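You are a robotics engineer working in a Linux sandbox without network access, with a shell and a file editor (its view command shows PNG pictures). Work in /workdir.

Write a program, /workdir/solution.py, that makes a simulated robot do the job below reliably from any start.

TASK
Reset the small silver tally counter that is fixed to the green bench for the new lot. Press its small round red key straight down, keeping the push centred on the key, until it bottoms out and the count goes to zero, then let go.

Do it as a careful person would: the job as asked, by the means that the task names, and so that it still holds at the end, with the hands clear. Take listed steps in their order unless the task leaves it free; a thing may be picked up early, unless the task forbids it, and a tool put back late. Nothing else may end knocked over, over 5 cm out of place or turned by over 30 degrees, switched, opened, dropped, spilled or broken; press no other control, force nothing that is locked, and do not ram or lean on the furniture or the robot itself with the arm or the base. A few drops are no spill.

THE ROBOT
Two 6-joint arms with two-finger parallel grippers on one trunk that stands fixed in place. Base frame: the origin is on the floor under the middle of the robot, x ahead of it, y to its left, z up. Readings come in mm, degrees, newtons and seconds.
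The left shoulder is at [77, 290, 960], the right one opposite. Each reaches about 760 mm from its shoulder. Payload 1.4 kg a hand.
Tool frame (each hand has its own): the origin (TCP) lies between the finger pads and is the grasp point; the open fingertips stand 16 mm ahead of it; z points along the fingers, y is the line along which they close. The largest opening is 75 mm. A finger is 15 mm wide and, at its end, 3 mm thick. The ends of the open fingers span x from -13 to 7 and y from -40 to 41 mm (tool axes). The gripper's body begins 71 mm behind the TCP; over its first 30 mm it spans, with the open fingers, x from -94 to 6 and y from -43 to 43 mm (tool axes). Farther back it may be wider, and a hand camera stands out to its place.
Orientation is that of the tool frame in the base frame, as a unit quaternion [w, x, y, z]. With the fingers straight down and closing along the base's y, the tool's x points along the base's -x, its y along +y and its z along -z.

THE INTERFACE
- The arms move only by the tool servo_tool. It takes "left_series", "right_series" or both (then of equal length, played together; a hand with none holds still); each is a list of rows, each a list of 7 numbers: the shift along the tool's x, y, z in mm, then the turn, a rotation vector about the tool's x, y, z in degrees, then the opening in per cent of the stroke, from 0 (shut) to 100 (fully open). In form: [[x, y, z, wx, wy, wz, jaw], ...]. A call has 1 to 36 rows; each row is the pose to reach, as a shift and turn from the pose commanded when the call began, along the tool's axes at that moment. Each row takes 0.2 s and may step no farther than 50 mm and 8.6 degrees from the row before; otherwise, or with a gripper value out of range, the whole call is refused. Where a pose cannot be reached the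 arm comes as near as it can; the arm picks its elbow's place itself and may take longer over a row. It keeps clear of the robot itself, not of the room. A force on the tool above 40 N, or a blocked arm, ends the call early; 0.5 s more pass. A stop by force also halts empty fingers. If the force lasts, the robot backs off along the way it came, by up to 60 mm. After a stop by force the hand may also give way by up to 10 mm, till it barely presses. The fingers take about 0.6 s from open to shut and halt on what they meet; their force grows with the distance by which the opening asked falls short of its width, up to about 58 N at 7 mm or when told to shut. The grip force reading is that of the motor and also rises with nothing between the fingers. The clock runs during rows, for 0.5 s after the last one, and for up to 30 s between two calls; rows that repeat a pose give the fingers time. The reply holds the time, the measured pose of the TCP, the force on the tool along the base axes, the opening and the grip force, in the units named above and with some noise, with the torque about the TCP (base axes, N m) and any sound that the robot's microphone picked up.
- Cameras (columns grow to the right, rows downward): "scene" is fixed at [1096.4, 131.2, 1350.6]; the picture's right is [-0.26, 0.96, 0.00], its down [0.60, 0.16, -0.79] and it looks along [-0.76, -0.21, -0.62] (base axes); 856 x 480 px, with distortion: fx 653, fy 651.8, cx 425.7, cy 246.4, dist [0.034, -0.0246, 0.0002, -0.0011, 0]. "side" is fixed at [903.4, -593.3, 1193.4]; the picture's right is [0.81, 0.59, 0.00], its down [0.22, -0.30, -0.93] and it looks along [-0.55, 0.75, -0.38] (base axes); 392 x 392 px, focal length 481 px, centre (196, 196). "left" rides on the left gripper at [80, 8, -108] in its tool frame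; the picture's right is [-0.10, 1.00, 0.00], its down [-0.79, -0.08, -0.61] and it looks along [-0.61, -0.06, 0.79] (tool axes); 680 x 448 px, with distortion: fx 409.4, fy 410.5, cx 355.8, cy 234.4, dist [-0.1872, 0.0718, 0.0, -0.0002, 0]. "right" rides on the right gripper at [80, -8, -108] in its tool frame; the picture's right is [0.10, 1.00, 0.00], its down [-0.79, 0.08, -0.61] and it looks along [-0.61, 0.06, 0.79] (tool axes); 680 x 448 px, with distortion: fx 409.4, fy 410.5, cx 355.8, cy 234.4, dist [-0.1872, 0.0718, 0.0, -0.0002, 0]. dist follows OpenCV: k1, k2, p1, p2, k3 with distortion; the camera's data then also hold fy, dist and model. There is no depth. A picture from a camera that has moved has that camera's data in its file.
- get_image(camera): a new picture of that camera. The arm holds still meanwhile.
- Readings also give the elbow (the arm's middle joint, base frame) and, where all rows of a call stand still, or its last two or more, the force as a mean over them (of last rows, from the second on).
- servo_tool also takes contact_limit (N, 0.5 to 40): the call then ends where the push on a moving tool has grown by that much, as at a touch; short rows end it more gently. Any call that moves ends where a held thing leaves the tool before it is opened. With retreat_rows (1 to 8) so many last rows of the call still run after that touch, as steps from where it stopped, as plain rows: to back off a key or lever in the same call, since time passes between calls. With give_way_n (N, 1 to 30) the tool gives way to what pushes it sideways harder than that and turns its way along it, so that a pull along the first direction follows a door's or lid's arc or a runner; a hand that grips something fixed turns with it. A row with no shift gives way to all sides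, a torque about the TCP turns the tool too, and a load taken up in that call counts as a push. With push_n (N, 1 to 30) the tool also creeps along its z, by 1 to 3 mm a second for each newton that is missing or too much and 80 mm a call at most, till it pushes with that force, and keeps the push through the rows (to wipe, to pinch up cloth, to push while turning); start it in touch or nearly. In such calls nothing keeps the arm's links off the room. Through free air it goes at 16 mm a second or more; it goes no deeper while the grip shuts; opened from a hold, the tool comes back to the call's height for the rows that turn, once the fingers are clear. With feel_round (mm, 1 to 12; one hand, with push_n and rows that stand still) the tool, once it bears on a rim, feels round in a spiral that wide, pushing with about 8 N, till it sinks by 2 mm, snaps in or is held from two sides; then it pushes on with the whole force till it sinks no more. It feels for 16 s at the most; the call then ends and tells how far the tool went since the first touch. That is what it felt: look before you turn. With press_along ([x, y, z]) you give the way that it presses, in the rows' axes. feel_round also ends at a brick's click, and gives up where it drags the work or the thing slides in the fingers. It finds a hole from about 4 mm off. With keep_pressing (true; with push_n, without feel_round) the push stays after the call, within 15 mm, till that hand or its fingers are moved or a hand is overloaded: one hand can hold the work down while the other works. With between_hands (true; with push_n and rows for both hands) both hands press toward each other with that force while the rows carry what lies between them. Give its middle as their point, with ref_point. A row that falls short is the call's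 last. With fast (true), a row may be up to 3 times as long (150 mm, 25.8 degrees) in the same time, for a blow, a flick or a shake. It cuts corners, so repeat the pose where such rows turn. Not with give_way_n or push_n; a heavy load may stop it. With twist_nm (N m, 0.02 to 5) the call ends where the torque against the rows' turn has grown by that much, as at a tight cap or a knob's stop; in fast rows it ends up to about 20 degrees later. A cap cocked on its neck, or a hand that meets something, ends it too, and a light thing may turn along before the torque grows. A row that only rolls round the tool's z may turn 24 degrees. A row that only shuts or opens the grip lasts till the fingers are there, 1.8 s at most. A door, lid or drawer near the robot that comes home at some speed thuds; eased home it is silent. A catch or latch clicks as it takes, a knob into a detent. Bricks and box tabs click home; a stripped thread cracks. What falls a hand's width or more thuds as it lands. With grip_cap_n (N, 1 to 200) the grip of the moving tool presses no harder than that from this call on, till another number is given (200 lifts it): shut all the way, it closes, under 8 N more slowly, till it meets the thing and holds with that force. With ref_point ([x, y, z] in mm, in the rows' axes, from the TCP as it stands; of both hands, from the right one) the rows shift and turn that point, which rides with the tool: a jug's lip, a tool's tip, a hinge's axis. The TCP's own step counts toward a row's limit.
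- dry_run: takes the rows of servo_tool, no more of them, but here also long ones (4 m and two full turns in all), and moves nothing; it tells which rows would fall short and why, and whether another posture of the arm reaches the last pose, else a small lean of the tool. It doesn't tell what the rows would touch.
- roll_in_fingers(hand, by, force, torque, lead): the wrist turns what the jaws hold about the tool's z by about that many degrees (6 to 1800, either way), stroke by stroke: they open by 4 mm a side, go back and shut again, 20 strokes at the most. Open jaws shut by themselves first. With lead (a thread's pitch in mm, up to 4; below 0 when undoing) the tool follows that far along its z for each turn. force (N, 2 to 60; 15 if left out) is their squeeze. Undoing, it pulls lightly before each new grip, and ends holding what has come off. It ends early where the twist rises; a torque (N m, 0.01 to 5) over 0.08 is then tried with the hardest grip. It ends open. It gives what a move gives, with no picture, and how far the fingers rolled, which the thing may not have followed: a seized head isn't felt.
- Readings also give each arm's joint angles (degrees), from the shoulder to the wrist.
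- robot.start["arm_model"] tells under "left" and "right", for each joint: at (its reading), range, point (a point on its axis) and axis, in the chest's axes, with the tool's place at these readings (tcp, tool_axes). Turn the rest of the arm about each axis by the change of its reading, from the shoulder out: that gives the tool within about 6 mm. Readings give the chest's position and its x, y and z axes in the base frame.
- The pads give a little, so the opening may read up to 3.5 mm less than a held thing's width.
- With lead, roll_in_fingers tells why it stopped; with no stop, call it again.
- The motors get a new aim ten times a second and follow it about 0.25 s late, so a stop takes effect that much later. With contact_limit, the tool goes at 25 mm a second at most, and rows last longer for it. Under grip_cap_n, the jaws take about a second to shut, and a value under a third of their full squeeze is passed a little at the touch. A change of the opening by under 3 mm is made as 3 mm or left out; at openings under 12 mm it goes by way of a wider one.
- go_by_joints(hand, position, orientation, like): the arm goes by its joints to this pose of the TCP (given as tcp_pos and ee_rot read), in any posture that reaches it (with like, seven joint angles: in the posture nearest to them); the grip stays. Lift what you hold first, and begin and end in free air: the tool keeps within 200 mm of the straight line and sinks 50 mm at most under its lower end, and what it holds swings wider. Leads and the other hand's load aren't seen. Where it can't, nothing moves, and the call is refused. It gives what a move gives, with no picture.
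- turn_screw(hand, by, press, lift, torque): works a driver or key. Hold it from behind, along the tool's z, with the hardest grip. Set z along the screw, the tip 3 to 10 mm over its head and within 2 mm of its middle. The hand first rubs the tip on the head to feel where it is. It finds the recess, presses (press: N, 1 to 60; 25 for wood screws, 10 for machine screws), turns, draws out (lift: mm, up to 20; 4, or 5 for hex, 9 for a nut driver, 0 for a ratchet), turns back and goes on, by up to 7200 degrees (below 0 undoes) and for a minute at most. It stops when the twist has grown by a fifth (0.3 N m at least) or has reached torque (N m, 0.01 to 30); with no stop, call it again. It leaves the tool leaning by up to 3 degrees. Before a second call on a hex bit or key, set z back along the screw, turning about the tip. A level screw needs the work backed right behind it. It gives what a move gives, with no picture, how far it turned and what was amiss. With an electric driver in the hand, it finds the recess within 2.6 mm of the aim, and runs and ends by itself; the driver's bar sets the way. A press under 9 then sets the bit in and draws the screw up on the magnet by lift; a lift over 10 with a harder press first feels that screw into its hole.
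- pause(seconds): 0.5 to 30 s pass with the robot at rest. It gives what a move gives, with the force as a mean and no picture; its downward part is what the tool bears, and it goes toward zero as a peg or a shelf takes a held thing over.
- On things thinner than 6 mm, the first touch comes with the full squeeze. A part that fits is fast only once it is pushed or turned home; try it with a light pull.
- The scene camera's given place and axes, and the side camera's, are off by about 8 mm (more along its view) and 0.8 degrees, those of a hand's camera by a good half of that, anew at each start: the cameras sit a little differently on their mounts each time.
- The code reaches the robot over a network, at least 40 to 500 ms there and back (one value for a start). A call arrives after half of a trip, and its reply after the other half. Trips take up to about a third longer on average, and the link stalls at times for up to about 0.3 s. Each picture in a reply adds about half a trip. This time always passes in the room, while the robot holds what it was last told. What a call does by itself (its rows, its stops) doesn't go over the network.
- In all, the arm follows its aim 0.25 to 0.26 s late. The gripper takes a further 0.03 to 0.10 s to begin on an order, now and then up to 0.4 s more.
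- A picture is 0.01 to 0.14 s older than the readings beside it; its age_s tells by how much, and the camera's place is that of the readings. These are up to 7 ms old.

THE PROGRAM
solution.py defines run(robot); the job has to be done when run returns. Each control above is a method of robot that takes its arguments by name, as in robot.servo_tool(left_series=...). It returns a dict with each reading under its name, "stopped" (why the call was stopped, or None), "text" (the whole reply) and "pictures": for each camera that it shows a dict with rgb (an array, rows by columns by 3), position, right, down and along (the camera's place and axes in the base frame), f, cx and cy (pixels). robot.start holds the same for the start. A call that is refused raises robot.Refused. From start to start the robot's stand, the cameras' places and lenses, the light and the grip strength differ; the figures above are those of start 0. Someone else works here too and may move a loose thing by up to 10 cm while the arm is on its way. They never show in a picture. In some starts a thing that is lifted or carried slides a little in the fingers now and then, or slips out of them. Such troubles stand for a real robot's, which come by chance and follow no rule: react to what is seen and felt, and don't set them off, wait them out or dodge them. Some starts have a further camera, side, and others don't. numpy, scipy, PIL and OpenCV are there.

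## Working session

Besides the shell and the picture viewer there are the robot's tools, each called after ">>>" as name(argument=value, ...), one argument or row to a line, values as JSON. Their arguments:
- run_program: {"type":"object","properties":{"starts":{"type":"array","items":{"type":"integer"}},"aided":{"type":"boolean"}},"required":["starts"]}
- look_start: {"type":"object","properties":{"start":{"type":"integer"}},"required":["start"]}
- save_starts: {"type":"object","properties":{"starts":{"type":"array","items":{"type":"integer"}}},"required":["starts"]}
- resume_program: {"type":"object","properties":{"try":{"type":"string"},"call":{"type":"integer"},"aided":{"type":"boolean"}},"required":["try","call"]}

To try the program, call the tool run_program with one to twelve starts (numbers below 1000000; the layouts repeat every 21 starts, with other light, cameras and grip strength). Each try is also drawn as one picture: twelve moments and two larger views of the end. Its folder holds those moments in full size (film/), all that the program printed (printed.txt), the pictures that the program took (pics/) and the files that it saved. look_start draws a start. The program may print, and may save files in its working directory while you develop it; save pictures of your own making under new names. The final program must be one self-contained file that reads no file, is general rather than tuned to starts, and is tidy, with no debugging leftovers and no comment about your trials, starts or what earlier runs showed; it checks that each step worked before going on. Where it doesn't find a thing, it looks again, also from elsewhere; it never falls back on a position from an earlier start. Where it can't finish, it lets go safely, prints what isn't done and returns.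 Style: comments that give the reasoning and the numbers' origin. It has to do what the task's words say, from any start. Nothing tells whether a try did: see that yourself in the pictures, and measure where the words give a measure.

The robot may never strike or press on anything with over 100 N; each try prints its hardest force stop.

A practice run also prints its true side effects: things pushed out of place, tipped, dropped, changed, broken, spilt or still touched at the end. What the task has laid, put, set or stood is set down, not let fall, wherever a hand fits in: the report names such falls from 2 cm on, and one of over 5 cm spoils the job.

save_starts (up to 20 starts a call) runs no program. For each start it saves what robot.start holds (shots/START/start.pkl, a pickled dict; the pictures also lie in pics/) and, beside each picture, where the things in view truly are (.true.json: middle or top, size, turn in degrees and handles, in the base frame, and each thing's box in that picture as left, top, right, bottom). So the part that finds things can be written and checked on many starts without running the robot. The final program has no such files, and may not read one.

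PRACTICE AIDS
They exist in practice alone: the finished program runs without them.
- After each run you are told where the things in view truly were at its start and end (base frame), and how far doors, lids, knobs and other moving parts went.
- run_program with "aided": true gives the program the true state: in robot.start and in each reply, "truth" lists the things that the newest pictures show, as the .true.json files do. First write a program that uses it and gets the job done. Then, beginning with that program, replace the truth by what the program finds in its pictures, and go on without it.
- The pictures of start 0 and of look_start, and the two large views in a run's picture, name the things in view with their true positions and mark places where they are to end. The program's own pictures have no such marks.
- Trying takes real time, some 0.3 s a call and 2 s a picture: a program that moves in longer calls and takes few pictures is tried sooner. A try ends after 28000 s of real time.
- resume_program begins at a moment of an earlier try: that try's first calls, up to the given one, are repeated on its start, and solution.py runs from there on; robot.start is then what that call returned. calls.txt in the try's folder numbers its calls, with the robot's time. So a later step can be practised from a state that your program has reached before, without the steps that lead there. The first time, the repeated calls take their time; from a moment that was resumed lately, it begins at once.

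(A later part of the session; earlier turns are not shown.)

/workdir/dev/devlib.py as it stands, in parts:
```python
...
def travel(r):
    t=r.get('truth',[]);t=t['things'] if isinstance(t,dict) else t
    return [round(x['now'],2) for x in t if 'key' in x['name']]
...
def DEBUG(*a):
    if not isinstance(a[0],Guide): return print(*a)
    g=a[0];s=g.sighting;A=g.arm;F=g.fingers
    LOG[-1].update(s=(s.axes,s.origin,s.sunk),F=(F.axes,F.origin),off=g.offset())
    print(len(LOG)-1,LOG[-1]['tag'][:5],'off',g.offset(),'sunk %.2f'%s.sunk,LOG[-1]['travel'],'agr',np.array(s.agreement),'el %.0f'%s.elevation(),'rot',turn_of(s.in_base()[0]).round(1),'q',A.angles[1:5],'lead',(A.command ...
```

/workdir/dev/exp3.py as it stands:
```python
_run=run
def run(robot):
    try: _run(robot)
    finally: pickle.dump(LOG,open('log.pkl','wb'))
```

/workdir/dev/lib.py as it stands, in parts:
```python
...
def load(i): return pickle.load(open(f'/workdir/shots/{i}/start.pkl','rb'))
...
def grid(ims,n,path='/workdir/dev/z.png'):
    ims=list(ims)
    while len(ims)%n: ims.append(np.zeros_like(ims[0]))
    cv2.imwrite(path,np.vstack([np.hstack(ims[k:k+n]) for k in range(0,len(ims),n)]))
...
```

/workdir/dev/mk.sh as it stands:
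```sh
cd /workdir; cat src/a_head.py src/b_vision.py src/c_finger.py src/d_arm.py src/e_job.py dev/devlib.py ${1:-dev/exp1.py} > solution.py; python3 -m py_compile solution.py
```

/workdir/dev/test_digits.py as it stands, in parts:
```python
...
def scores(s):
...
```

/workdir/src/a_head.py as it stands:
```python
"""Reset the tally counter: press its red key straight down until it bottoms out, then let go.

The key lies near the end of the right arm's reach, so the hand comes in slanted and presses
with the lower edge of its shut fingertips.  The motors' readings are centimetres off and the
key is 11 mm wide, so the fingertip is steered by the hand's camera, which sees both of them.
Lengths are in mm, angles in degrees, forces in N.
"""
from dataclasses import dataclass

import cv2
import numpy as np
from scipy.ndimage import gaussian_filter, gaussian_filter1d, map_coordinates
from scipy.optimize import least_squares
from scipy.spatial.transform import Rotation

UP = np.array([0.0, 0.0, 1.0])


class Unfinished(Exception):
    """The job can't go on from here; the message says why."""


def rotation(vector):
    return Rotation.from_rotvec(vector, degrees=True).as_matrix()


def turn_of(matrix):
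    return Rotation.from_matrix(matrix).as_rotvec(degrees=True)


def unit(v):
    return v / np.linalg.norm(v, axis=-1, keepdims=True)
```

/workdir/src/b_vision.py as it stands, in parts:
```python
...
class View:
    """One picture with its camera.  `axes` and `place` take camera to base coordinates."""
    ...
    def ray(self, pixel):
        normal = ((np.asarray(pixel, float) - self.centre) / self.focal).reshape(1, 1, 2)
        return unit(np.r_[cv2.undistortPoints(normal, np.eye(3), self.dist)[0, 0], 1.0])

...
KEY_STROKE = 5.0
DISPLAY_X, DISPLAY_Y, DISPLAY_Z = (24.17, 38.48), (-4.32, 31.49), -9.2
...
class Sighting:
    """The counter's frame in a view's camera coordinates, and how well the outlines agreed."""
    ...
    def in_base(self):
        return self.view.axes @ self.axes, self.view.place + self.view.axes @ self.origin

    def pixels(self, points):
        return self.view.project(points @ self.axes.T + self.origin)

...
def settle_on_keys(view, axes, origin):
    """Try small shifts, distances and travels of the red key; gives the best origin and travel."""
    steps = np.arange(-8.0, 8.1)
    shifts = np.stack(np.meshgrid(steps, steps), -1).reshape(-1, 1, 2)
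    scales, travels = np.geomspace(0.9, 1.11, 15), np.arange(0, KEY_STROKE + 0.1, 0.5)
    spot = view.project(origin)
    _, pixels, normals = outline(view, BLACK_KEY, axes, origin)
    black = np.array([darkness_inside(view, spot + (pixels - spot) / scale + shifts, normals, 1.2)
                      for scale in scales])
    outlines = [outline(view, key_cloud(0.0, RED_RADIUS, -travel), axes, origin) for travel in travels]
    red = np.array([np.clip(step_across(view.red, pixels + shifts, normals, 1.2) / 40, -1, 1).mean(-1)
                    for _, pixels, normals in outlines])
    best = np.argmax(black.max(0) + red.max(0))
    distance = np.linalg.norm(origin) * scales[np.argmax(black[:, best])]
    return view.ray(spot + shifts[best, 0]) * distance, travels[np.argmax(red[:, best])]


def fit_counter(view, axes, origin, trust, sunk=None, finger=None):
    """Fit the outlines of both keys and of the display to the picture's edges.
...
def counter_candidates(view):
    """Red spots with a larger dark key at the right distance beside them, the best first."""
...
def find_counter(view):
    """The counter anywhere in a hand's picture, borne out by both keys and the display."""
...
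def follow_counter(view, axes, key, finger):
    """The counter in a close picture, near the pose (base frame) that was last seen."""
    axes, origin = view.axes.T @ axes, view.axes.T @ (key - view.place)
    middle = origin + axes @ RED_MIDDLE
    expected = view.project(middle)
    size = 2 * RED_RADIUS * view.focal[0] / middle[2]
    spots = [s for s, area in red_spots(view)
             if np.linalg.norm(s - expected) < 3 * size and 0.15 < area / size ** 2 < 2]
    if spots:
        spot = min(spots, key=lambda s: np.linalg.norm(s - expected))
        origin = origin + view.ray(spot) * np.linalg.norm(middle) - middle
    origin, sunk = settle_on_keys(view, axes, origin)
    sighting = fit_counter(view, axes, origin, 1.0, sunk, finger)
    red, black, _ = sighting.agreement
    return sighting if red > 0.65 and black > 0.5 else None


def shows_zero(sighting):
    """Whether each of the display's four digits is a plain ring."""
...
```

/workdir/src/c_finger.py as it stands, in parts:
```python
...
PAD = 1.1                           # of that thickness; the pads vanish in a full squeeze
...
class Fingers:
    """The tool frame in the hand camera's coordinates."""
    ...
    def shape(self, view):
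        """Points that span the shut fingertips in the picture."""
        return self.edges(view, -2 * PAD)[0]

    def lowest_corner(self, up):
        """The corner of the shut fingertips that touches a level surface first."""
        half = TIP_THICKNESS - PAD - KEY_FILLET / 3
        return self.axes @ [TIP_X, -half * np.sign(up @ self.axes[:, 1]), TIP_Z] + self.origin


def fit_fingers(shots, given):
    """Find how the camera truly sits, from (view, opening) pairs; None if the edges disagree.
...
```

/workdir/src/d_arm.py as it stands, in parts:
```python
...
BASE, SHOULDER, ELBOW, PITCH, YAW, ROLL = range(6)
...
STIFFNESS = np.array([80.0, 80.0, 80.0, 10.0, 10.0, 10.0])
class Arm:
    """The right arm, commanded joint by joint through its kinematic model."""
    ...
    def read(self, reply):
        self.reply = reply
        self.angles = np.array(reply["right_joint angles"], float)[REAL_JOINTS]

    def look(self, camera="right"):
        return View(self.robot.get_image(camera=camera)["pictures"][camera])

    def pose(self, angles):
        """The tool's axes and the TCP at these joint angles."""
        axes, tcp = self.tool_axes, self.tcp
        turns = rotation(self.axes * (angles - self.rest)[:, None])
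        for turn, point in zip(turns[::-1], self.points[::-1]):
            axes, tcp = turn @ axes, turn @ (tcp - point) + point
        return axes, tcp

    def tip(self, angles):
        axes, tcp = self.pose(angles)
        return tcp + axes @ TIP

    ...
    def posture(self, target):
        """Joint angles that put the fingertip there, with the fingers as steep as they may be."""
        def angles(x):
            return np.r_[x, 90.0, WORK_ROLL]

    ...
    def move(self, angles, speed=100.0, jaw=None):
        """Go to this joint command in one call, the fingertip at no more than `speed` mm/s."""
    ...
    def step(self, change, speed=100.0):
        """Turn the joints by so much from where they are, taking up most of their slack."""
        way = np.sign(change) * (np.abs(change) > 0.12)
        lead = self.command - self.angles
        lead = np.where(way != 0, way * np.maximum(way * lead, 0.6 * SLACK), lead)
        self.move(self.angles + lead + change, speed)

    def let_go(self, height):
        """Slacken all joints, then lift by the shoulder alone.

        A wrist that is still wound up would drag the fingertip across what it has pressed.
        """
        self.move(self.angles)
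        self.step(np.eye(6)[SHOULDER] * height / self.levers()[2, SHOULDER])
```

View /workdir/dev/z.png

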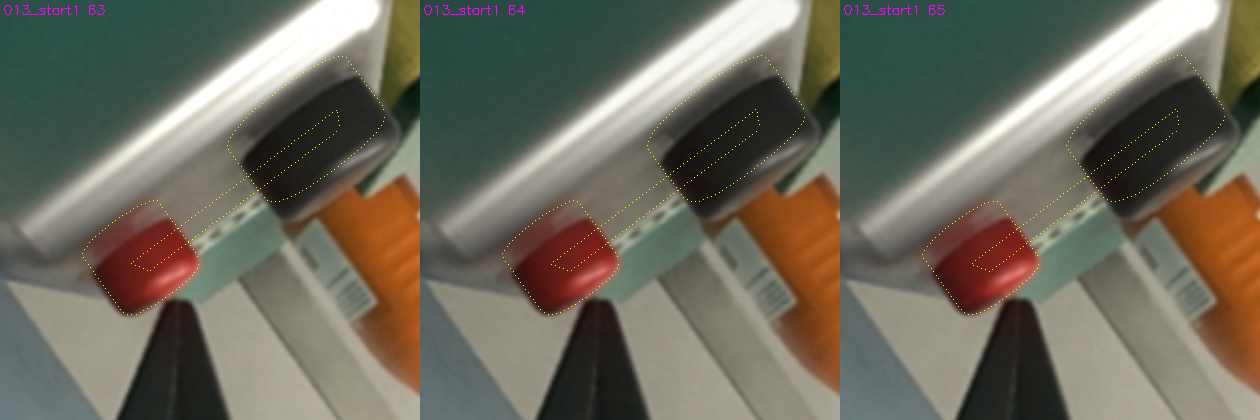

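```bash
cd /workdir && python3 - <<'EOF'
p='src/b_vision.py';s=open(p).read()
s=s.replace('''    """Try small shifts, distances and travels of the red key; gives the best origin and travel."""
''','''    """Try small shifts, distances and travels of the red key; gives likely origins and travels.

    There are several, since the keys' mirror images in the shiny case fit nearly as well.
    """
''')
s=s.replace('''    best = np.argmax(black.max(0) + red.max(0))
    distance = np.linalg.norm(origin) * scales[np.argmax(black[:, best])]
    return view.ray(spot + shifts[best, 0]) * distance, travels[np.argmax(red[:, best])]
''','''    scores = black.max(0) + red.max(0)
    guesses = []
    for _ in range(4):
        best = np.argmax(scores)
        distance = np.linalg.norm(origin) * scales[np.argmax(black[:, best])]
        guesses.append((view.ray(spot + shifts[best, 0]) * distance, travels[np.argmax(red[:, best])]))
        scores[np.linalg.norm(shifts - shifts[best], axis=2)[:, 0] < 3] = -np.inf
    return guesses
''')
s=s.replace('''    origin, sunk = settle_on_keys(view, axes, origin)
    sighting = fit_counter(view, axes, origin, 1.0, sunk, finger)
    red, black, _ = sighting.agreement
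    return sighting if red > 0.65 and black > 0.5 else None
''','''    fits = [fit_counter(view, axes, place, 1.0, sunk, finger)
            for place, sunk in settle_on_keys(view, axes, origin)]
    best = max(fits, key=lambda fit: sum(fit.agreement))
    # Seen from low down, a third of the black key's outline is lost in gleams and mirror images.
    return best if sum(best.agreement[:2]) > 1.3 else None
''')
open(p,'w').write(s)
EOF
cat > dev/replay2.py <<'EOF'
import os;os.environ['OMP_NUM_THREADS']='1';os.environ['OPENBLAS_NUM_THREADS']='1'
import sys;sys.path.insert(0,'/workdir/dev')
from lib import *
from multiprocessing import Pool
def one(run):
    out=[];L=pickle.load(open(f'runs/{run}/log.pkl','rb'));E=[];T=[];AG=[];D=[]
    for i,e in enumerate(L):
        if e['cam']!='right': continue
        v=View(e['pic'])
        if e['tag'] in('nudge','press','rise','approach'):
            t=time.time();s=follow_counter(v,ax,key,F.shape(v));T.append(time.time()-t)
            if s is None: out.append(f'{run} {i} LOST');continue
            key=s.in_base()[1]
            if s.agreement[2]>.85: ax=s.in_base()[0]
            o=s.axes.T@(F.lowest_corner(s.axes[:,2])-s.origin)-[0,0,1.2]
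            E.append(s.sunk-e['travel'][0]);AG.append(sum(s.agreement[:2]))
            if 'off' in e: D.append(np.abs(o-e['off']))
            if abs(E[-1])>.3 or 'off' not in e or D[-1].max()>.6: out.append(f"{run} {i} {o} {e.get('off')} sunk {s.sunk:.2f} {e['travel']} {np.array(s.agreement)}")
        elif 'F' in e:
            F=Fingers(*e['F']);ax,key=Sighting(v,*e['s']).in_base()
    out.append(f'{run} n {len(E)} err {np.min(E):.2f} {np.max(E):.2f} minagr {min(AG):.2f} t {np.mean(T):.2f} diff {np.mean(D,0)}')
    return '\n'.join(out)
with Pool(4) as p: print('\n'.join(p.map(one,sys.argv[1:])))
EOF
nproc; python3 dev/replay2.py 013_start1 013_start7 013_start10 013_start15
```

```text
2
013_start1 63 [-0.82 -0.11 -2.11] None sunk 1.92 [2.0, -0.0] [0.94 0.69 0.  ]
013_start1 64 [-0.58 -0.12 -2.14] None sunk 1.93 [2.0, -0.0] [0.92 0.7  0.  ]
013_start1 65 [-1.1  -0.11 -2.05] None sunk 1.88 [2.0, -0.0] [0.9  0.71 0.  ]
013_start1 n 66 err -0.19 0.14 minagr 1.43 t 0.59 diff [0.01 0.   0.  ]
013_start7 22 [-0.15  0.12  9.07] [-0.79  0.06  9.2 ] sunk 0.13 [-0.0, -0.0] [0.99 0.57 0.  ]
013_start7 n 36 err -0.29 0.24 minagr 1.52 t 0.87 diff [0.02 0.   0.  ]
013_start10 n 31 err -0.11 0.12 minagr 1.58 t 0.84 diff [0. 0. 0.]
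013_start15 20 [1.65 0.18 1.36] [1.65 0.18 1.36] sunk 0.31 [-0.0, -0.0] [1.   0.66 0.  ]
013_start15 n 16 err -0.07 0.31 minagr 1.62 t 0.89 diff [0. 0. 0.]
```

```bash
cd /workdir && python3 - <<'EOF'
p='src/d_arm.py';s=open(p).read()
i=s.index('    def let_go(self, height):')
s=s[:i]+'''    def slacken(self):
        """Stop pushing.  A wrist still wound up would drag the fingertip along as it lifts."""
        self.move(self.angles)

    def lift(self, height):
        """Raise the fingertip by the shoulder alone, which is nearly straight up."""
        self.step(np.eye(6)[SHOULDER] * height / self.levers()[2, SHOULDER])


'''
open(p,'w').write(s)
EOF
cat > src/e_job.py <<'EOF'
# ------------------------------------------------------------------------------------- guide

TOUCH_GAP = 1.1         # fingertip and key touch while their fitted outlines are this far apart
# Places of the fingertip, as (behind the key, above it).  From the reading places the camera
# sees the digits over the keys; each step of the approach about halves the way that is left.
READING_PLACES = ((110, 100), (95, 115))
APPROACH = ((70, 60), (30, 35), (0, 22))
CREEP = 0.8             # over the key's stroke, the wrist's swing draws the fingertip back so far
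CENTRED = 1.0           # a fifth of the key's radius, and about what a single move strays
STILL_CENTRED = 2.5     # well inside the key's flat top, whose radius is 4.3
MOST_FORCE = 30.0       # keys take up to 25 N; the arm stops itself at 40


class Guide:
    """Steers the shut fingertip in the counter's frame, with a new picture after each move."""

    def __init__(self, arm, fingers, sighting):
        self.arm, self.fingers, self.sighting = arm, fingers, sighting
        self.axes = sighting.in_base()[0]

    def offset(self):
        """Where the fingertip is, from the middle of the key's top at rest."""
        axes, origin = self.sighting.axes, self.sighting.origin
        return axes.T @ (self.fingers.lowest_corner(axes[:, 2]) - origin) - TOUCH_GAP * UP

    def ahead(self):
        """The level direction in which the arm reaches out."""
        axes, key = self.sighting.in_base()
        return unit(axes.T @ (key - self.arm.points[BASE]) * [1, 1, 0])

    def levers(self):
        return self.sighting.in_base()[0].T @ self.arm.levers()

    def observe(self):
        for _ in range(3):
            view = self.arm.look()
            key = self.sighting.in_base()[1]
            sighting = follow_counter(view, self.axes, key, self.fingers.shape(view))
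            if sighting:
                self.sighting = sighting
                # The keys alone don't fix the counter's lean; without the display it would drift.
                if sighting.agreement[2] > 0.85:
                    self.axes = sighting.in_base()[0]
                DEBUG(self)
                return
        raise Unfinished("the counter was lost from view")

    def hover(self, behind, above):
        arm = self.arm
        shift = above * UP - behind * self.ahead() - self.offset()
        target = arm.tip(arm.angles) + self.sighting.in_base()[0] @ shift
        arm.step(arm.posture(target) - arm.angles)

    def inspect(self, place):
        """Stand back and find the whole counter afresh; False if it isn't to be seen."""
        self.hover(*place)
        sighting = find_counter(self.arm.look())
        if sighting:
            self.sighting, self.axes = sighting, sighting.in_base()[0]
            DEBUG(self)
        return sighting is not None

    def approach(self):
        for place in APPROACH:
            self.hover(*place)
            self.observe()

    def nudge(self, shift):
        """A small move, without base and elbow: their friction and long levers are too coarse."""
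        joints = [SHOULDER, PITCH, YAW]
        change = np.zeros(6)
        change[joints] = np.linalg.solve(self.levers()[:, joints], shift)
        self.arm.step(change, 40)
        self.observe()

    def land(self):
        """Bring the fingertip down on the middle of the key, through a funnel."""
        tolerance = CENTRED
        for _ in range(60):
            offset = self.offset() - CREEP / 2 * self.ahead()
            if offset[2] < 0.5:
                if np.linalg.norm(offset[:2]) < tolerance:
                    return
                # Friction holds the tip on the key: it can only be set right in the air.
                self.rise(4)
                tolerance = min(1.25 * tolerance, 2 * CENTRED)
                continue
            # The shoulder sticks and slips, but along a known line: aim that line at the key.
            sink = self.levers()[:, SHOULDER] / self.levers()[2, SHOULDER]
            miss = np.linalg.norm(offset - sink * offset[2])
            funnel = np.clip(5 * (miss - tolerance), -2, 17)
            height = max(funnel, offset[2] - max(4, 0.4 * offset[2]))
            self.nudge(0.8 * (sink * height - offset))
        raise Unfinished("the fingertip didn't settle on the middle of the key")

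    def press(self):
        """Push harder and harder until the key is seen at its stop and 3 N more hold it there.

        The joints are springs: a lead of torque / stiffness at each one gives a plain downward
        force at the fingertip, with no part sideways.
        """
        force, bottomed_at = 0.0, None
        while bottomed_at is None or force < bottomed_at + 3:
            if force >= MOST_FORCE:
                raise Unfinished("the key didn't go all the way down")
            more = max(1.5, 0.15 * force)
            torques = -more * np.degrees(self.levers()[2]) / 1000
            self.arm.move(self.arm.command + np.degrees(torques / STIFFNESS))
            force += more
            self.observe()
            if np.linalg.norm(self.offset()[:2]) > STILL_CENTRED:
                raise Unfinished("the fingertip slid from the middle of the key")
            if self.sighting.sunk < KEY_STROKE - 0.4:       # the travel is seen to 0.3 mm
                bottomed_at = None
            elif bottomed_at is None:
                bottomed_at = force
        DEBUG('force', force)

    def rise(self, clearance):
        """Let go of the key and lift until the fingertip is seen to be this far above it."""
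        self.arm.slacken()
        for _ in range(5):
            self.arm.lift(clearance + 6 - self.offset()[2])
            self.observe()
            if self.offset()[2] > clearance:
                return
        raise Unfinished("the fingertip didn't come clear of the key")

    def confirm(self):
        """Check that the key has come up again and that the count is zero."""
        if self.sighting.sunk > 1:
            raise Unfinished("the key stays down")
        if not any(self.inspect(place) and shows_zero(self.sighting) for place in READING_PLACES):
            raise Unfinished("the display wasn't seen to show zero")


# --------------------------------------------------------------------------------------- job

ATTEMPTS = 4
FREE_SPEED = 200.0      # mm/s, high above the bench
# Bearings from the right shoulder that span the bench without coming near the left hand.
SWEEP = (20.0, 5.0, 35.0)


def lookout(bearing):
    """The fingertip stays as high as at rest, half a metre out, and the camera looks ahead."""
    return np.array([np.clip(bearing, min(SWEEP), max(SWEEP)), 44.0, 44.0, 62.0, 90.0, 0.0])


def bearings(arm):
    """Where to look: first where a fixed camera sees such a pair of keys, then everywhere."""
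    for camera in ("scene", "side"):
        if camera in arm.robot.start["pictures"]:
            for rough in counter_candidates(arm.look(camera))[:1]:
                yield arm.bearing(rough.in_base()[1])
    yield from SWEEP


def measure_fingers(arm):
    """Shut the fingers in three steps before the camera, to find the fingertip in its frame."""
    shots = []
    for jaw in (100.0, 30.0, 0.0):
        arm.move(arm.command, jaw=jaw)
        arm.move(arm.command)                       # a still call lets the fingers settle
        shots.append((arm.look(), arm.reply["right_grip_width"] if jaw else -2 * PAD))
    view = shots[0][0]
    axes, tcp = arm.pose(arm.angles)
    return fit_fingers(shots, Fingers(view.axes.T @ axes, view.axes.T @ (tcp - view.place)))


def search(arm):
    """A guide to the counter, once the hand's camera has seen both keys and the display."""
    fingers = None
    for bearing in bearings(arm):
        arm.move(lookout(bearing), FREE_SPEED)
        fingers = fingers or measure_fingers(arm)
        if fingers is None:
            continue
        for rough in counter_candidates(arm.look())[:1]:
            guide = Guide(arm, fingers, rough)
            # From the lookout the bench is about 150 mm down; anything far lower isn't on it.
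            if guide.offset()[2] < 250 and any(map(guide.inspect, READING_PLACES)):
                return guide
    raise Unfinished("the counter wasn't found" if fingers else "the fingertips weren't made out")


def reset_counter(arm):
    """Try until the count is seen to be zero; gives what is left undone, or None."""
    bottomed = False
    for _ in range(ATTEMPTS):
        try:
            guide = search(arm)
            if not (bottomed and shows_zero(guide.sighting)):
                guide.approach()
                guide.land()
                guide.press()
                bottomed = True
                guide.rise(15)
                guide.confirm()
            return None
        except (Unfinished, arm.robot.Refused) as reason:
            print(f"An attempt failed: {reason}.")
            # First straight up, away from whatever is under the fingertip.
            arm.slacken()
            arm.lift(40)
    if bottomed:
        return "the red key was pressed home, but the count wasn't seen to be zero"
    return "the red key wasn't pressed home, so the counter isn't reset"


def run(robot):
    arm = Arm(robot)
    try:
        undone = reset_counter(arm)
        print(f"Not done: {undone}." if undone else "The counter is reset and shows 0000.")
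        arm.move(lookout(arm.angles[BASE]), FREE_SPEED)
        arm.move(arm.rest, FREE_SPEED)
    except (Unfinished, robot.Refused) as reason:
        print(f"Not done: the hand isn't back at rest, and nothing more is tried: {reason}.")
EOF
sed -i 's/^    if not isinstance(a\[0\],Guide): return print(\*a)/    if not isinstance(a[0],Guide): return out(*a)/; s/^    print(len(LOG)-1/    out(len(LOG)-1/' dev/devlib.py
cat >> dev/devlib.py <<'EOF'
def out(*a): print(*a,file=open('trace.txt','a'))
EOF
cat > dev/summ.py <<'EOF'
import sys,pickle,glob,numpy as np
np.set_printoptions(precision=2,suppress=True,linewidth=200)
for d in sorted(glob.glob(f'/workdir/runs/{sys.argv[1]}_*'),key=lambda s:int(s.split('start')[-1])):
    L=pickle.load(open(d+'/log.pkl','rb'));T=open(d+'/trace.txt').read().splitlines()
    P=[e for e in L if 'off' in e and e['s'][2]>.3 and e['off'][2]<.6];W=[e for e in L if 'off' in e]
    pr=[e for e in W if e['tag']=='press']
    err=[e['s'][2]-e['travel'][0] for e in W if e['travel']]
    lost=sum(1 for e in L if 'off' not in e and e['tag'] in('nudge','press','rise','approach'))
    print(d.split('/')[-1],'pics',len(L),'nudges',sum(e['tag']=='nudge' for e in L),'rises',sum(e['tag']=='rise' for e in L),'lost',lost,
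      'first',P[0]['off'][:2],'last',pr[-1]['off'][:2],'max %.1f'%max(np.hypot(*e['off'][:2]) for e in P),'sunk %.2f'%pr[-1]['s'][2],'gap %.2f'%(pr[-1]['s'][2]+pr[-1]['off'][2]),
      'err %.2f'%np.abs(err).max() if err else '','Fz',max(e['r']['right_force'][2] for e in pr),[t for t in T if t[:5] in('force','digit')],[t.split()[-1][:4] for t in T if t[:5]=='finge'],open(d+'/printed.txt').read().splitlines()[:-1])
EOF
sh dev/mk.sh dev/exp3.py
```

```text
(no output)
```

>>> run_program(
  starts=[0,2,3,5,8,9,12,13,16,18],
  aided=true,
)

```text
start 0: the program ran to its end; ended at 61 s after 55 calls; force stops 0; side effects: none; picture: runs/014_start0/film.png
truly, at the start (base frame, mm): zero key middle [737.0, -84.0, 824.0], slid to -0.0 (shut 0.0, open 5.0)
truly, at the end (base frame, mm): zero key middle [737.0, -84.0, 824.0], slid to -0.0 (shut 0.0, open 5.0)
truly, parts that move: zero key slides from 0 (shut) to 5 (open) mm: -0 at the start, -0 to 5 on the way, -0 at the end; count key slides from 0 (shut) to 5 (open) mm: -0 at the start, -0 to -0 on the way, -0 at the end; top drawer slides from 0 (shut) to 380 (open) mm: 0 at the start, 0 to 0 on the way, 0 at the end; kitchen scale tare button slides from 0 (shut) to 2 (open) mm: -0 at the start, -0 to -0 on the way, -0 at the end; small spray bottle trigger turns from 0 (shut) to 20 (open) degrees: -0 at the start, -0 to -0 on the way, -0 at the end; middle drawer slides from 0 (shut) to 380 (open) mm: 0 at the start, 0 to 0 on the way, 0 at the end
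The counter is reset and shows 0000.

start 2: the program ran to its end; ended at 44 s after 49 calls; force stops 0; side effects: none; picture: runs/014_start2/film.png
truly, at the start (base frame, mm): zero key middle [687.0, -34.0, 824.0], slid to -0.0 (shut 0.0, open 5.0); count key middle [687.0, -9.0, 824.0], slid to -0.0 (shut 0.0, open 5.0); top drawer middle [576.0, 225.0, 650.0], slid to 0.0 (shut 0.0, open 380.0)
truly, at the end (base frame, mm): zero key middle [687.0, -34.0, 824.0], slid to -0.0 (shut 0.0, open 5.0); count key middle [687.0, -9.0, 824.0], slid to -0.0 (shut 0.0, open 5.0); top drawer middle [576.0, 225.0, 650.0], slid to 0.0 (shut 0.0, open 380.0)
truly, parts that move: zero key slides from 0 (shut) to 5 (open) mm: -0 at the start, -0 to 5 on the way, -0 at the end; count key slides from 0 (shut) to 5 (open) mm: -0 at the start, -0 to -0 on the way, -0 at the end; top drawer slides from 0 (shut) to 380 (open) mm: 0 at the start, 0 to 0 on the way, 0 at the end; kitchen scale tare button slides from 0 (shut) to 2 (open) mm: -0 at the start, -0 to -0 on the way, -0 at the end; small spray bottle trigger turns from 0 (shut) to 20 (open) degrees: -0 at the start, -0 to -0 on the way, -0 at the end; middle drawer slides from 0 (shut) to 380 (open) mm: 0 at the start, 0 to 0 on the way, 0 at the end
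The counter is reset and shows 0000.

start 3: the program ran to its end; ended at 60 s after 53 calls; force stops 0; side effects: none; picture: runs/014_start3/film.png
truly, at the start (base frame, mm): zero key middle [737.0, -84.0, 824.0], slid to -0.0 (shut 0.0, open 5.0)
truly, at the end (base frame, mm): zero key middle [737.0, -84.0, 824.0], slid to -0.0 (shut 0.0, open 5.0)
truly, parts that move: zero key slides from 0 (shut) to 5 (open) mm: -0 at the start, -0 to 5 on the way, -0 at the end; count key slides from 0 (shut) to 5 (open) mm: -0 at the start, -0 to -0 on the way, -0 at the end; top drawer slides from 0 (shut) to 380 (open) mm: 0 at the start, 0 to 0 on the way, 0 at the end; kitchen scale tare button slides from 0 (shut) to 2 (open) mm: -0 at the start, -0 to -0 on the way, -0 at the end; small spray bottle trigger turns from 0 (shut) to 20 (open) degrees: -0 at the start, -0 to -0 on the way, -0 at the end; middle drawer slides from 0 (shut) to 380 (open) mm: 0 at the start, 0 to 0 on the way, 0 at the end
The counter is reset and shows 0000.

start 5: the program ran to its end; ended at 210 s after 234 calls; force stops 0; side effects: none; picture: runs/014_start5/film.png
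truly, at the start (base frame, mm): zero key middle [687.0, -34.0, 824.0], slid to -0.0 (shut 0.0, open 5.0); count key middle [687.0, -9.0, 824.0], slid to -0.0 (shut 0.0, open 5.0); top drawer middle [576.0, 225.0, 650.0], slid to 0.0 (shut 0.0, open 380.0)
truly, at the end (base frame, mm): zero key middle [687.0, -34.0, 824.0], slid to -0.0 (shut 0.0, open 5.0); count key middle [687.0, -9.0, 824.0], slid to -0.0 (shut 0.0, open 5.0); top drawer middle [576.0, 225.0, 650.0], slid to 0.0 (shut 0.0, open 380.0)
truly, parts that move: zero key slides from 0 (shut) to 5 (open) mm: -0 at the start, -0 to 5 on the way, -0 at the end; count key slides from 0 (shut) to 5 (open) mm: -0 at the start, -0 to -0 on the way, -0 at the end; top drawer slides from 0 (shut) to 380 (open) mm: 0 at the start, 0 to 0 on the way, 0 at the end; kitchen scale tare button slides from 0 (shut) to 2 (open) mm: -0 at the start, -0 to -0 on the way, -0 at the end; small spray bottle trigger turns from 0 (shut) to 20 (open) degrees: -0 at the start, -0 to -0 on the way, -0 at the end; middle drawer slides from 0 (shut) to 380 (open) mm: 0 at the start, 0 to 0 on the way, 0 at the end
An attempt failed: the display wasn't seen to show zero.
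An attempt failed: the display wasn't seen to show zero.
An attempt failed: the display wasn't seen to show zero.
An attempt failed: the display wasn't seen to show zero.
Not done: the red key was pressed home, but the count wasn't seen to be zero.

start 8: the program ran to its end; ended at 61 s after 53 calls; force stops 0; side effects: none; picture: runs/014_start8/film.png
truly, at the start (base frame, mm): zero key middle [687.0, -34.0, 824.0], slid to -0.0 (shut 0.0, open 5.0)
truly, at the end (base frame, mm): zero key middle [687.0, -34.0, 824.0], slid to -0.0 (shut 0.0, open 5.0)
truly, parts that move: zero key slides from 0 (shut) to 5 (open) mm: -0 at the start, -0 to 5 on the way, -0 at the end; count key slides from 0 (shut) to 5 (open) mm: -0 at the start, -0 to -0 on the way, -0 at the end; top drawer slides from 0 (shut) to 380 (open) mm: 0 at the start, 0 to 0 on the way, 0 at the end; kitchen scale tare button slides from 0 (shut) to 2 (open) mm: -0 at the start, -0 to -0 on the way, -0 at the end; small spray bottle trigger turns from 0 (shut) to 20 (open) degrees: -0 at the start, -0 to -0 on the way, -0 at the end; middle drawer slides from 0 (shut) to 380 (open) mm: 0 at the start, 0 to 0 on the way, 0 at the end
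The counter is reset and shows 0000.

start 9: the program ran to its end; ended at 45 s after 53 calls; force stops 0; side effects: none; picture: runs/014_start9/film.png
truly, at the start (base frame, mm): zero key middle [737.0, -84.0, 824.0], slid to -0.0 (shut 0.0, open 5.0); count key middle [737.0, -59.0, 824.0], slid to -0.0 (shut 0.0, open 5.0)
truly, at the end (base frame, mm): zero key middle [737.0, -84.0, 824.0], slid to -0.0 (shut 0.0, open 5.0); count key middle [737.0, -59.0, 824.0], slid to -0.0 (shut 0.0, open 5.0); hand brush middle [770.0, -360.0, 919.0], turned -87.0 degrees
truly, parts that move: zero key slides from 0 (shut) to 5 (open) mm: -0 at the start, -0 to 5 on the way, -0 at the end; count key slides from 0 (shut) to 5 (open) mm: -0 at the start, -0 to -0 on the way, -0 at the end; top drawer slides from 0 (shut) to 380 (open) mm: 0 at the start, 0 to 0 on the way, 0 at the end; kitchen scale tare button slides from 0 (shut) to 2 (open) mm: -0 at the start, -0 to -0 on the way, -0 at the end; small spray bottle trigger turns from 0 (shut) to 20 (open) degrees: -0 at the start, -0 to -0 on the way, -0 at the end; middle drawer slides from 0 (shut) to 380 (open) mm: 0 at the start, 0 to 0 on the way, 0 at the end
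The counter is reset and shows 0000.

start 12: the program ran to its end; ended at 64 s after 51 calls; force stops 0; side effects: none; picture: runs/014_start12/film.png
truly, at the start (base frame, mm): zero key middle [737.0, -84.0, 824.0], slid to -0.0 (shut 0.0, open 5.0)
truly, at the end (base frame, mm): zero key middle [737.0, -84.0, 824.0], slid to -0.0 (shut 0.0, open 5.0)
truly, parts that move: zero key slides from 0 (shut) to 5 (open) mm: -0 at the start, -0 to 5 on the way, -0 at the end; count key slides from 0 (shut) to 5 (open) mm: -0 at the start, -0 to -0 on the way, -0 at the end; top drawer slides from 0 (shut) to 380 (open) mm: 0 at the start, 0 to 0 on the way, 0 at the end; kitchen scale tare button slides from 0 (shut) to 2 (open) mm: -0 at the start, -0 to -0 on the way, -0 at the end; small spray bottle trigger turns from 0 (shut) to 20 (open) degrees: -0 at the start, -0 to -0 on the way, -0 at the end; middle drawer slides from 0 (shut) to 380 (open) mm: 0 at the start, 0 to 0 on the way, 0 at the end
The counter is reset and shows 0000.

start 13: the program ran to its end; ended at 59 s after 47 calls; force stops 0; side effects: none; picture: runs/014_start13/film.png
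truly, at the start (base frame, mm): zero key middle [737.0, -34.0, 824.0], slid to -0.0 (shut 0.0, open 5.0)
truly, at the end (base frame, mm): zero key middle [737.0, -34.0, 824.0], slid to -0.0 (shut 0.0, open 5.0)
truly, parts that move: zero key slides from 0 (shut) to 5 (open) mm: -0 at the start, -0 to 5 on the way, -0 at the end; count key slides from 0 (shut) to 5 (open) mm: -0 at the start, -0 to -0 on the way, -0 at the end; kitchen scale tare button slides from 0 (shut) to 2 (open) mm: -0 at the start, -0 to -0 on the way, -0 at the end; top drawer slides from 0 (shut) to 380 (open) mm: 0 at the start, 0 to 0 on the way, 0 at the end; small spray bottle trigger turns from 0 (shut) to 20 (open) degrees: -0 at the start, -0 to -0 on the way, -0 at the end; middle drawer slides from 0 (shut) to 380 (open) mm: 0 at the start, 0 to 0 on the way, 0 at the end
The counter is reset and shows 0000.

start 16: the program ran to its end; ended at 71 s after 79 calls; force stops 0; side effects: none; picture: runs/014_start16/film.png
truly, at the start (base frame, mm): zero key middle [687.0, -34.0, 824.0], slid to -0.0 (shut 0.0, open 5.0); count key middle [687.0, -9.0, 824.0], slid to -0.0 (shut 0.0, open 5.0); top drawer middle [576.0, 225.0, 650.0], slid to 0.0 (shut 0.0, open 380.0)
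truly, at the end (base frame, mm): zero key middle [687.0, -34.0, 824.0], slid to -0.0 (shut 0.0, open 5.0); count key middle [687.0, -9.0, 824.0], slid to -0.0 (shut 0.0, open 5.0); top drawer middle [576.0, 225.0, 650.0], slid to 0.0 (shut 0.0, open 380.0)
truly, parts that move: zero key slides from 0 (shut) to 5 (open) mm: -0 at the start, -0 to 5 on the way, -0 at the end; count key slides from 0 (shut) to 5 (open) mm: -0 at the start, -0 to -0 on the way, -0 at the end; top drawer slides from 0 (shut) to 380 (open) mm: 0 at the start, 0 to 0 on the way, 0 at the end; kitchen scale tare button slides from 0 (shut) to 2 (open) mm: -0 at the start, -0 to -0 on the way, -0 at the end; small spray bottle trigger turns from 0 (shut) to 20 (open) degrees: -0 at the start, -0 to -0 on the way, -0 at the end; middle drawer slides from 0 (shut) to 380 (open) mm: 0 at the start, 0 to 0 on the way, 0 at the end
An attempt failed: the display wasn't seen to show zero.
The counter is reset and shows 0000.

start 18: the program ran to its end; ended at 49 s after 47 calls; force stops 0; side effects: none; picture: runs/014_start18/film.png
truly, at the start (base frame, mm): zero key middle [687.0, -34.0, 824.0], slid to -0.0 (shut 0.0, open 5.0)
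truly, at the end (base frame, mm): zero key middle [687.0, -34.0, 824.0], slid to -0.0 (shut 0.0, open 5.0)
truly, parts that move: zero key slides from 0 (shut) to 5 (open) mm: -0 at the start, -0 to 5 on the way, -0 at the end; count key slides from 0 (shut) to 5 (open) mm: -0 at the start, -0 to -0 on the way, -0 at the end; kitchen scale tare button slides from 0 (shut) to 2 (open) mm: -0 at the start, -0 to -0 on the way, -0 at the end; top drawer slides from 0 (shut) to 380 (open) mm: 0 at the start, 0 to 0 on the way, 0 at the end; small spray bottle trigger turns from 0 (shut) to 20 (open) degrees: -0 at the start, -0 to -0 on the way, -0 at the end; middle drawer slides from 0 (shut) to 380 (open) mm: 0 at the start, 0 to 0 on the way, 0 at the end
The counter is reset and shows 0000.
```

```bash
cd /workdir && python3 dev/summ.py 014; grep -E "digits|insp|searc|gene" runs/014_start5/trace.txt runs/014_start16/trace.txt | cut -c1-150; cat > dev/disp.py <<'EOF'
import sys;sys.path.insert(0,'/workdir/dev')
from lib import *
ims=[]
for run in sys.argv[1:]:
    L=pickle.load(open(f'runs/{run}/log.pkl','rb'))
    idx=[i for i,e in enumerate(L) if e['tag'] in('search','<genexpr>') and e['cam']=='right' and 'F' in e]
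    for i in idx[:6]:
        e=L[i];s=Sighting(View(e['pic']),*e['s'])
        y,x=np.meshgrid(np.arange(36,-9,-.15),np.arange(42,20,-.15))
        px=s.pixels(np.stack([x,y,np.full_like(x,DISPLAY_Z)],-1)).astype(np.float32)
        im=cv2.remap(e['pic']['rgb'][:,:,::-1],px[...,0],px[...,1],cv2.INTER_CUBIC)
        cv2.putText(im,f'{run} {i}',(3,12),0,.4,(0,0,255),1);ims.append(im)
grid(ims,4)
EOF
python3 dev/disp.py 014_start5 014_start16 014_start2
```

```text
014_start0 pics 25 nudges 6 rises 2 lost 0 first [ 0.1  -0.25] last [-0.4  -0.42] max 0.9 sunk 5.20 gap -0.37 err 0.28 Fz 7.8 ['force 9.0', 'digits [0.83 0.79 0.8  0.85]', 'digits [0.86 0.82 0.81 0.86]'] ['0.93'] []
014_start2 pics 22 nudges 5 rises 2 lost 0 first [0.37 0.28] last [0.61 0.32] max 0.7 sunk 5.03 gap -0.31 err 0.08 Fz 7.6 ['force 7.5', 'digits [0.85 0.79 0.79 0.85]'] ['0.91'] []
014_start3 pics 24 nudges 6 rises 2 lost 0 first [-0.95  0.79] last [-1.8   0.64] max 1.9 sunk 4.86 gap -0.23 err 0.19 Fz 6.7 ['force 9.0', 'digits [0.86 0.86 0.88 0.86]'] ['0.87'] []
014_start5 pics 105 nudges 29 rises 12 lost 0 first [0.39 0.82] last [-0.45  0.62] max 1.9 sunk 5.15 gap -0.31 err 0.21 Fz 8.1 ['force 7.5', 'digits [0.79 0.7  0.71 0.79]', 'digits [0.82 0.74 0.74 0.8 ]', 'digits [0.75 0.73 0.71 0.77]', 'force 7.5', 'digits [0.79 0.71 0.7  0.78]', 'digits [0.82 0.74 0.79 0.84]', 'digits [0.73 0.74 0.71 0.79]', 'force 7.5', 'digits [0.79 0.69 0.73 0.78]', 'digits [0.82 0.76 0.8  0.83]', 'digits [0.77 0.74 0.71 0.8 ]', 'force 7.5', 'digits [0.79 0.73 0.72 0.79]', 'digits [0.82 0.75 0.77 0.82]'] ['0.90', '0.86', '0.89', '0.88'] ["An attempt failed: the display wasn't seen to show zero.", "An attempt failed: the display wasn't seen to show zero.", "An attempt failed: the display wasn't seen to show zero.", "An attempt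 failed: the display wasn't seen to show zero."]
014_start8 pics 24 nudges 7 rises 2 lost 0 first [-0.18 -0.04] last [-0.67 -0.28] max 0.9 sunk 5.01 gap -0.53 err 0.13 Fz 8.1 ['force 7.5', 'digits [0.73 0.71 0.73 0.75]'] ['0.87'] []
014_start9 pics 24 nudges 6 rises 2 lost 0 first [0.2  0.02] last [-1.92 -0.33] max 2.4 sunk 4.90 gap -0.23 err 0.23 Fz 7.4 ['force 9.0', 'digits [0.81 0.79 0.78 0.84]'] ['0.91'] []
014_start12 pics 23 nudges 7 rises 1 lost 0 first [-0.11  0.32] last [-0.98  0.03] max 1.0 sunk 5.04 gap -0.35 err 0.13 Fz 7.6 ['force 7.5', 'digits [0.85 0.83 0.86 0.87]'] ['0.97'] []
014_start13 pics 21 nudges 4 rises 2 lost 0 first [0.24 0.9 ] last [-0.7   0.63] max 0.9 sunk 4.91 gap -0.40 err 0.17 Fz 7.0 ['force 7.5', 'digits [0.83 0.83 0.81 0.84]'] ['0.92'] []
014_start16 pics 35 nudges 11 rises 2 lost 0 first [0.19 0.15] last [-0.06  0.14] max 0.2 sunk 5.15 gap -0.57 err 0.15 Fz 7.8 ['force 7.5', 'digits [0.79 0.74 0.79 0.83]', 'digits [0.84 0.82 0.87 0.88]', 'digits [0.87 0.82 0.83 0.86]'] ['0.87', '0.83'] ["An attempt failed: the display wasn't seen to show zero."]
014_start18 pics 21 nudges 4 rises 2 lost 0 first [0.76 0.37] last [0.27 0.31] max 0.8 sunk 5.04 gap -0.27 err 0.11 Fz 8.0 ['force 7.5', 'digits [0.85 0.81 0.81 0.87]'] ['0.91'] []
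runs/014_start5/trace.txt:5 searc off [-98.67 -39.15  91.23] sunk -0.00 [-0.0, -0.0] agr [1.   1.   0.88] el 32 rot [ 2.3  0.1 -1.4] q [38.1 73.5 27.2
runs/014_start5/trace.txt:22 <gene off [-101.02  -43.77  104.74] sunk 0.00 [-0.0, -0.0] agr [1.   1.   0.96] el 33 rot [ 2.   0.1 -1.5] q [36.  74.3 2
runs/014_start5/trace.txt:digits [0.79 0.7  0.71 0.79]
runs/014_start5/trace.txt:23 <gene off [-86.77 -38.14 115.44] sunk 0.00 [-0.0, -0.0] agr [1. 1. 1.] el 37 rot [ 2.   0.4 -1.3] q [39.7 65.8 32.6 90. ]
runs/014_start5/trace.txt:digits [0.82 0.74 0.74 0.8 ]
runs/014_start5/trace.txt:29 searc off [-100.2   -33.9    89.57] sunk -0.00 [-0.0, -0.0] agr [1.   1.   0.92] el 31 rot [ 2.1  0.2 -1.5] q [38.1 73.7 
runs/014_start5/trace.txt:digits [0.75 0.73 0.71 0.77]
runs/014_start5/trace.txt:46 <gene off [-105.28  -43.85  105.87] sunk 0.00 [-0.0, -0.0] agr [1.   1.   0.94] el 33 rot [ 2.2  0.2 -1.3] q [35.  75.6 2
runs/014_start5/trace.txt:digits [0.79 0.71 0.7  0.78]
runs/014_start5/trace.txt:47 <gene off [-87.61 -38.57 113.84] sunk 0.00 [-0.0, -0.0] agr [1.   1.   0.99] el 36 rot [ 2.   0.3 -1.4] q [39.2 66.9 31.7
runs/014_start5/trace.txt:digits [0.82 0.74 0.79 0.84]
runs/014_start5/trace.txt:53 searc off [-99.12 -34.7   89.59] sunk -0.00 [-0.0, -0.0] agr [1.   1.   0.92] el 31 rot [ 2.   0.2 -1.5] q [38.5 73.  27.
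runs/014_start5/trace.txt:digits [0.73 0.74 0.71 0.79]
runs/014_start5/trace.txt:78 <gene off [-104.66  -42.11  101.23] sunk 0.00 [-0.0, -0.0] agr [1.   1.   0.94] el 33 rot [ 2.2  0.1 -1.4] q [35.9 74.9 2
runs/014_start5/trace.txt:digits [0.79 0.69 0.73 0.78]
runs/014_start5/trace.txt:79 <gene off [-86.54 -38.23 113.99] sunk 0.00 [-0.0, -0.0] agr [1.   1.   0.99] el 36 rot [ 2.2  0.4 -1.2] q [39.7 66.1 32.1
runs/014_start5/trace.txt:digits [0.82 0.76 0.8  0.83]
runs/014_start5/trace.txt:85 searc off [-98.33 -36.02  89.77] sunk 0.00 [-0.0, -0.0] agr [1.   1.   0.92] el 31 rot [ 2.   0.2 -1.4] q [38.4 73.2 27.1
runs/014_start5/trace.txt:digits [0.77 0.74 0.71 0.8 ]
runs/014_start5/trace.txt:103 <gene off [-102.68  -43.05  105.66] sunk 0.00 [-0.0, -0.0] agr [1.   1.   0.94] el 33 rot [ 2.1  0.2 -1.4] q [35.2 75.5 
runs/014_start5/trace.txt:digits [0.79 0.73 0.72 0.79]
runs/014_start5/trace.txt:104 <gene off [-87.77 -38.08 113.79] sunk -0.00 [-0.0, -0.0] agr [1.   1.   0.99] el 36 rot [ 2.2  0.4 -1.3] q [39.8 65.6 32
runs/014_start5/trace.txt:digits [0.82 0.75 0.77 0.82]
runs/014_start16/trace.txt:5 searc off [-86.11 -35.26  94.11] sunk -0.00 [-0.0, -0.0] agr [1.   1.   0.99] el 35 rot [ 1.5 -3.1 -0.6] q [41.4 64.8 32.
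runs/014_start16/trace.txt:27 <gene off [-108.82  -43.46  101.59] sunk 0.00 [-0.0, -0.0] agr [1.   1.   0.98] el 33 rot [ 1.5 -3.3 -0.6] q [34.5 74.9 
runs/014_start16/trace.txt:digits [0.79 0.74 0.79 0.83]
runs/014_start16/trace.txt:28 <gene off [-87.47 -37.74 115.9 ] sunk -0.00 [-0.0, -0.0] agr [1. 1. 1.] el 38 rot [ 1.5 -3.1 -0.4] q [39.7 63.3 34.9 90.
runs/014_start16/trace.txt:digits [0.84 0.82 0.87 0.88]
runs/014_start16/trace.txt:34 searc off [-83.96 -29.16  94.63] sunk -0.00 [-0.0, -0.0] agr [1.   1.   0.99] el 35 rot [ 1.6 -3.2 -0.5] q [42.2 63.4 32
runs/014_start16/trace.txt:digits [0.87 0.82 0.83 0.86]
```

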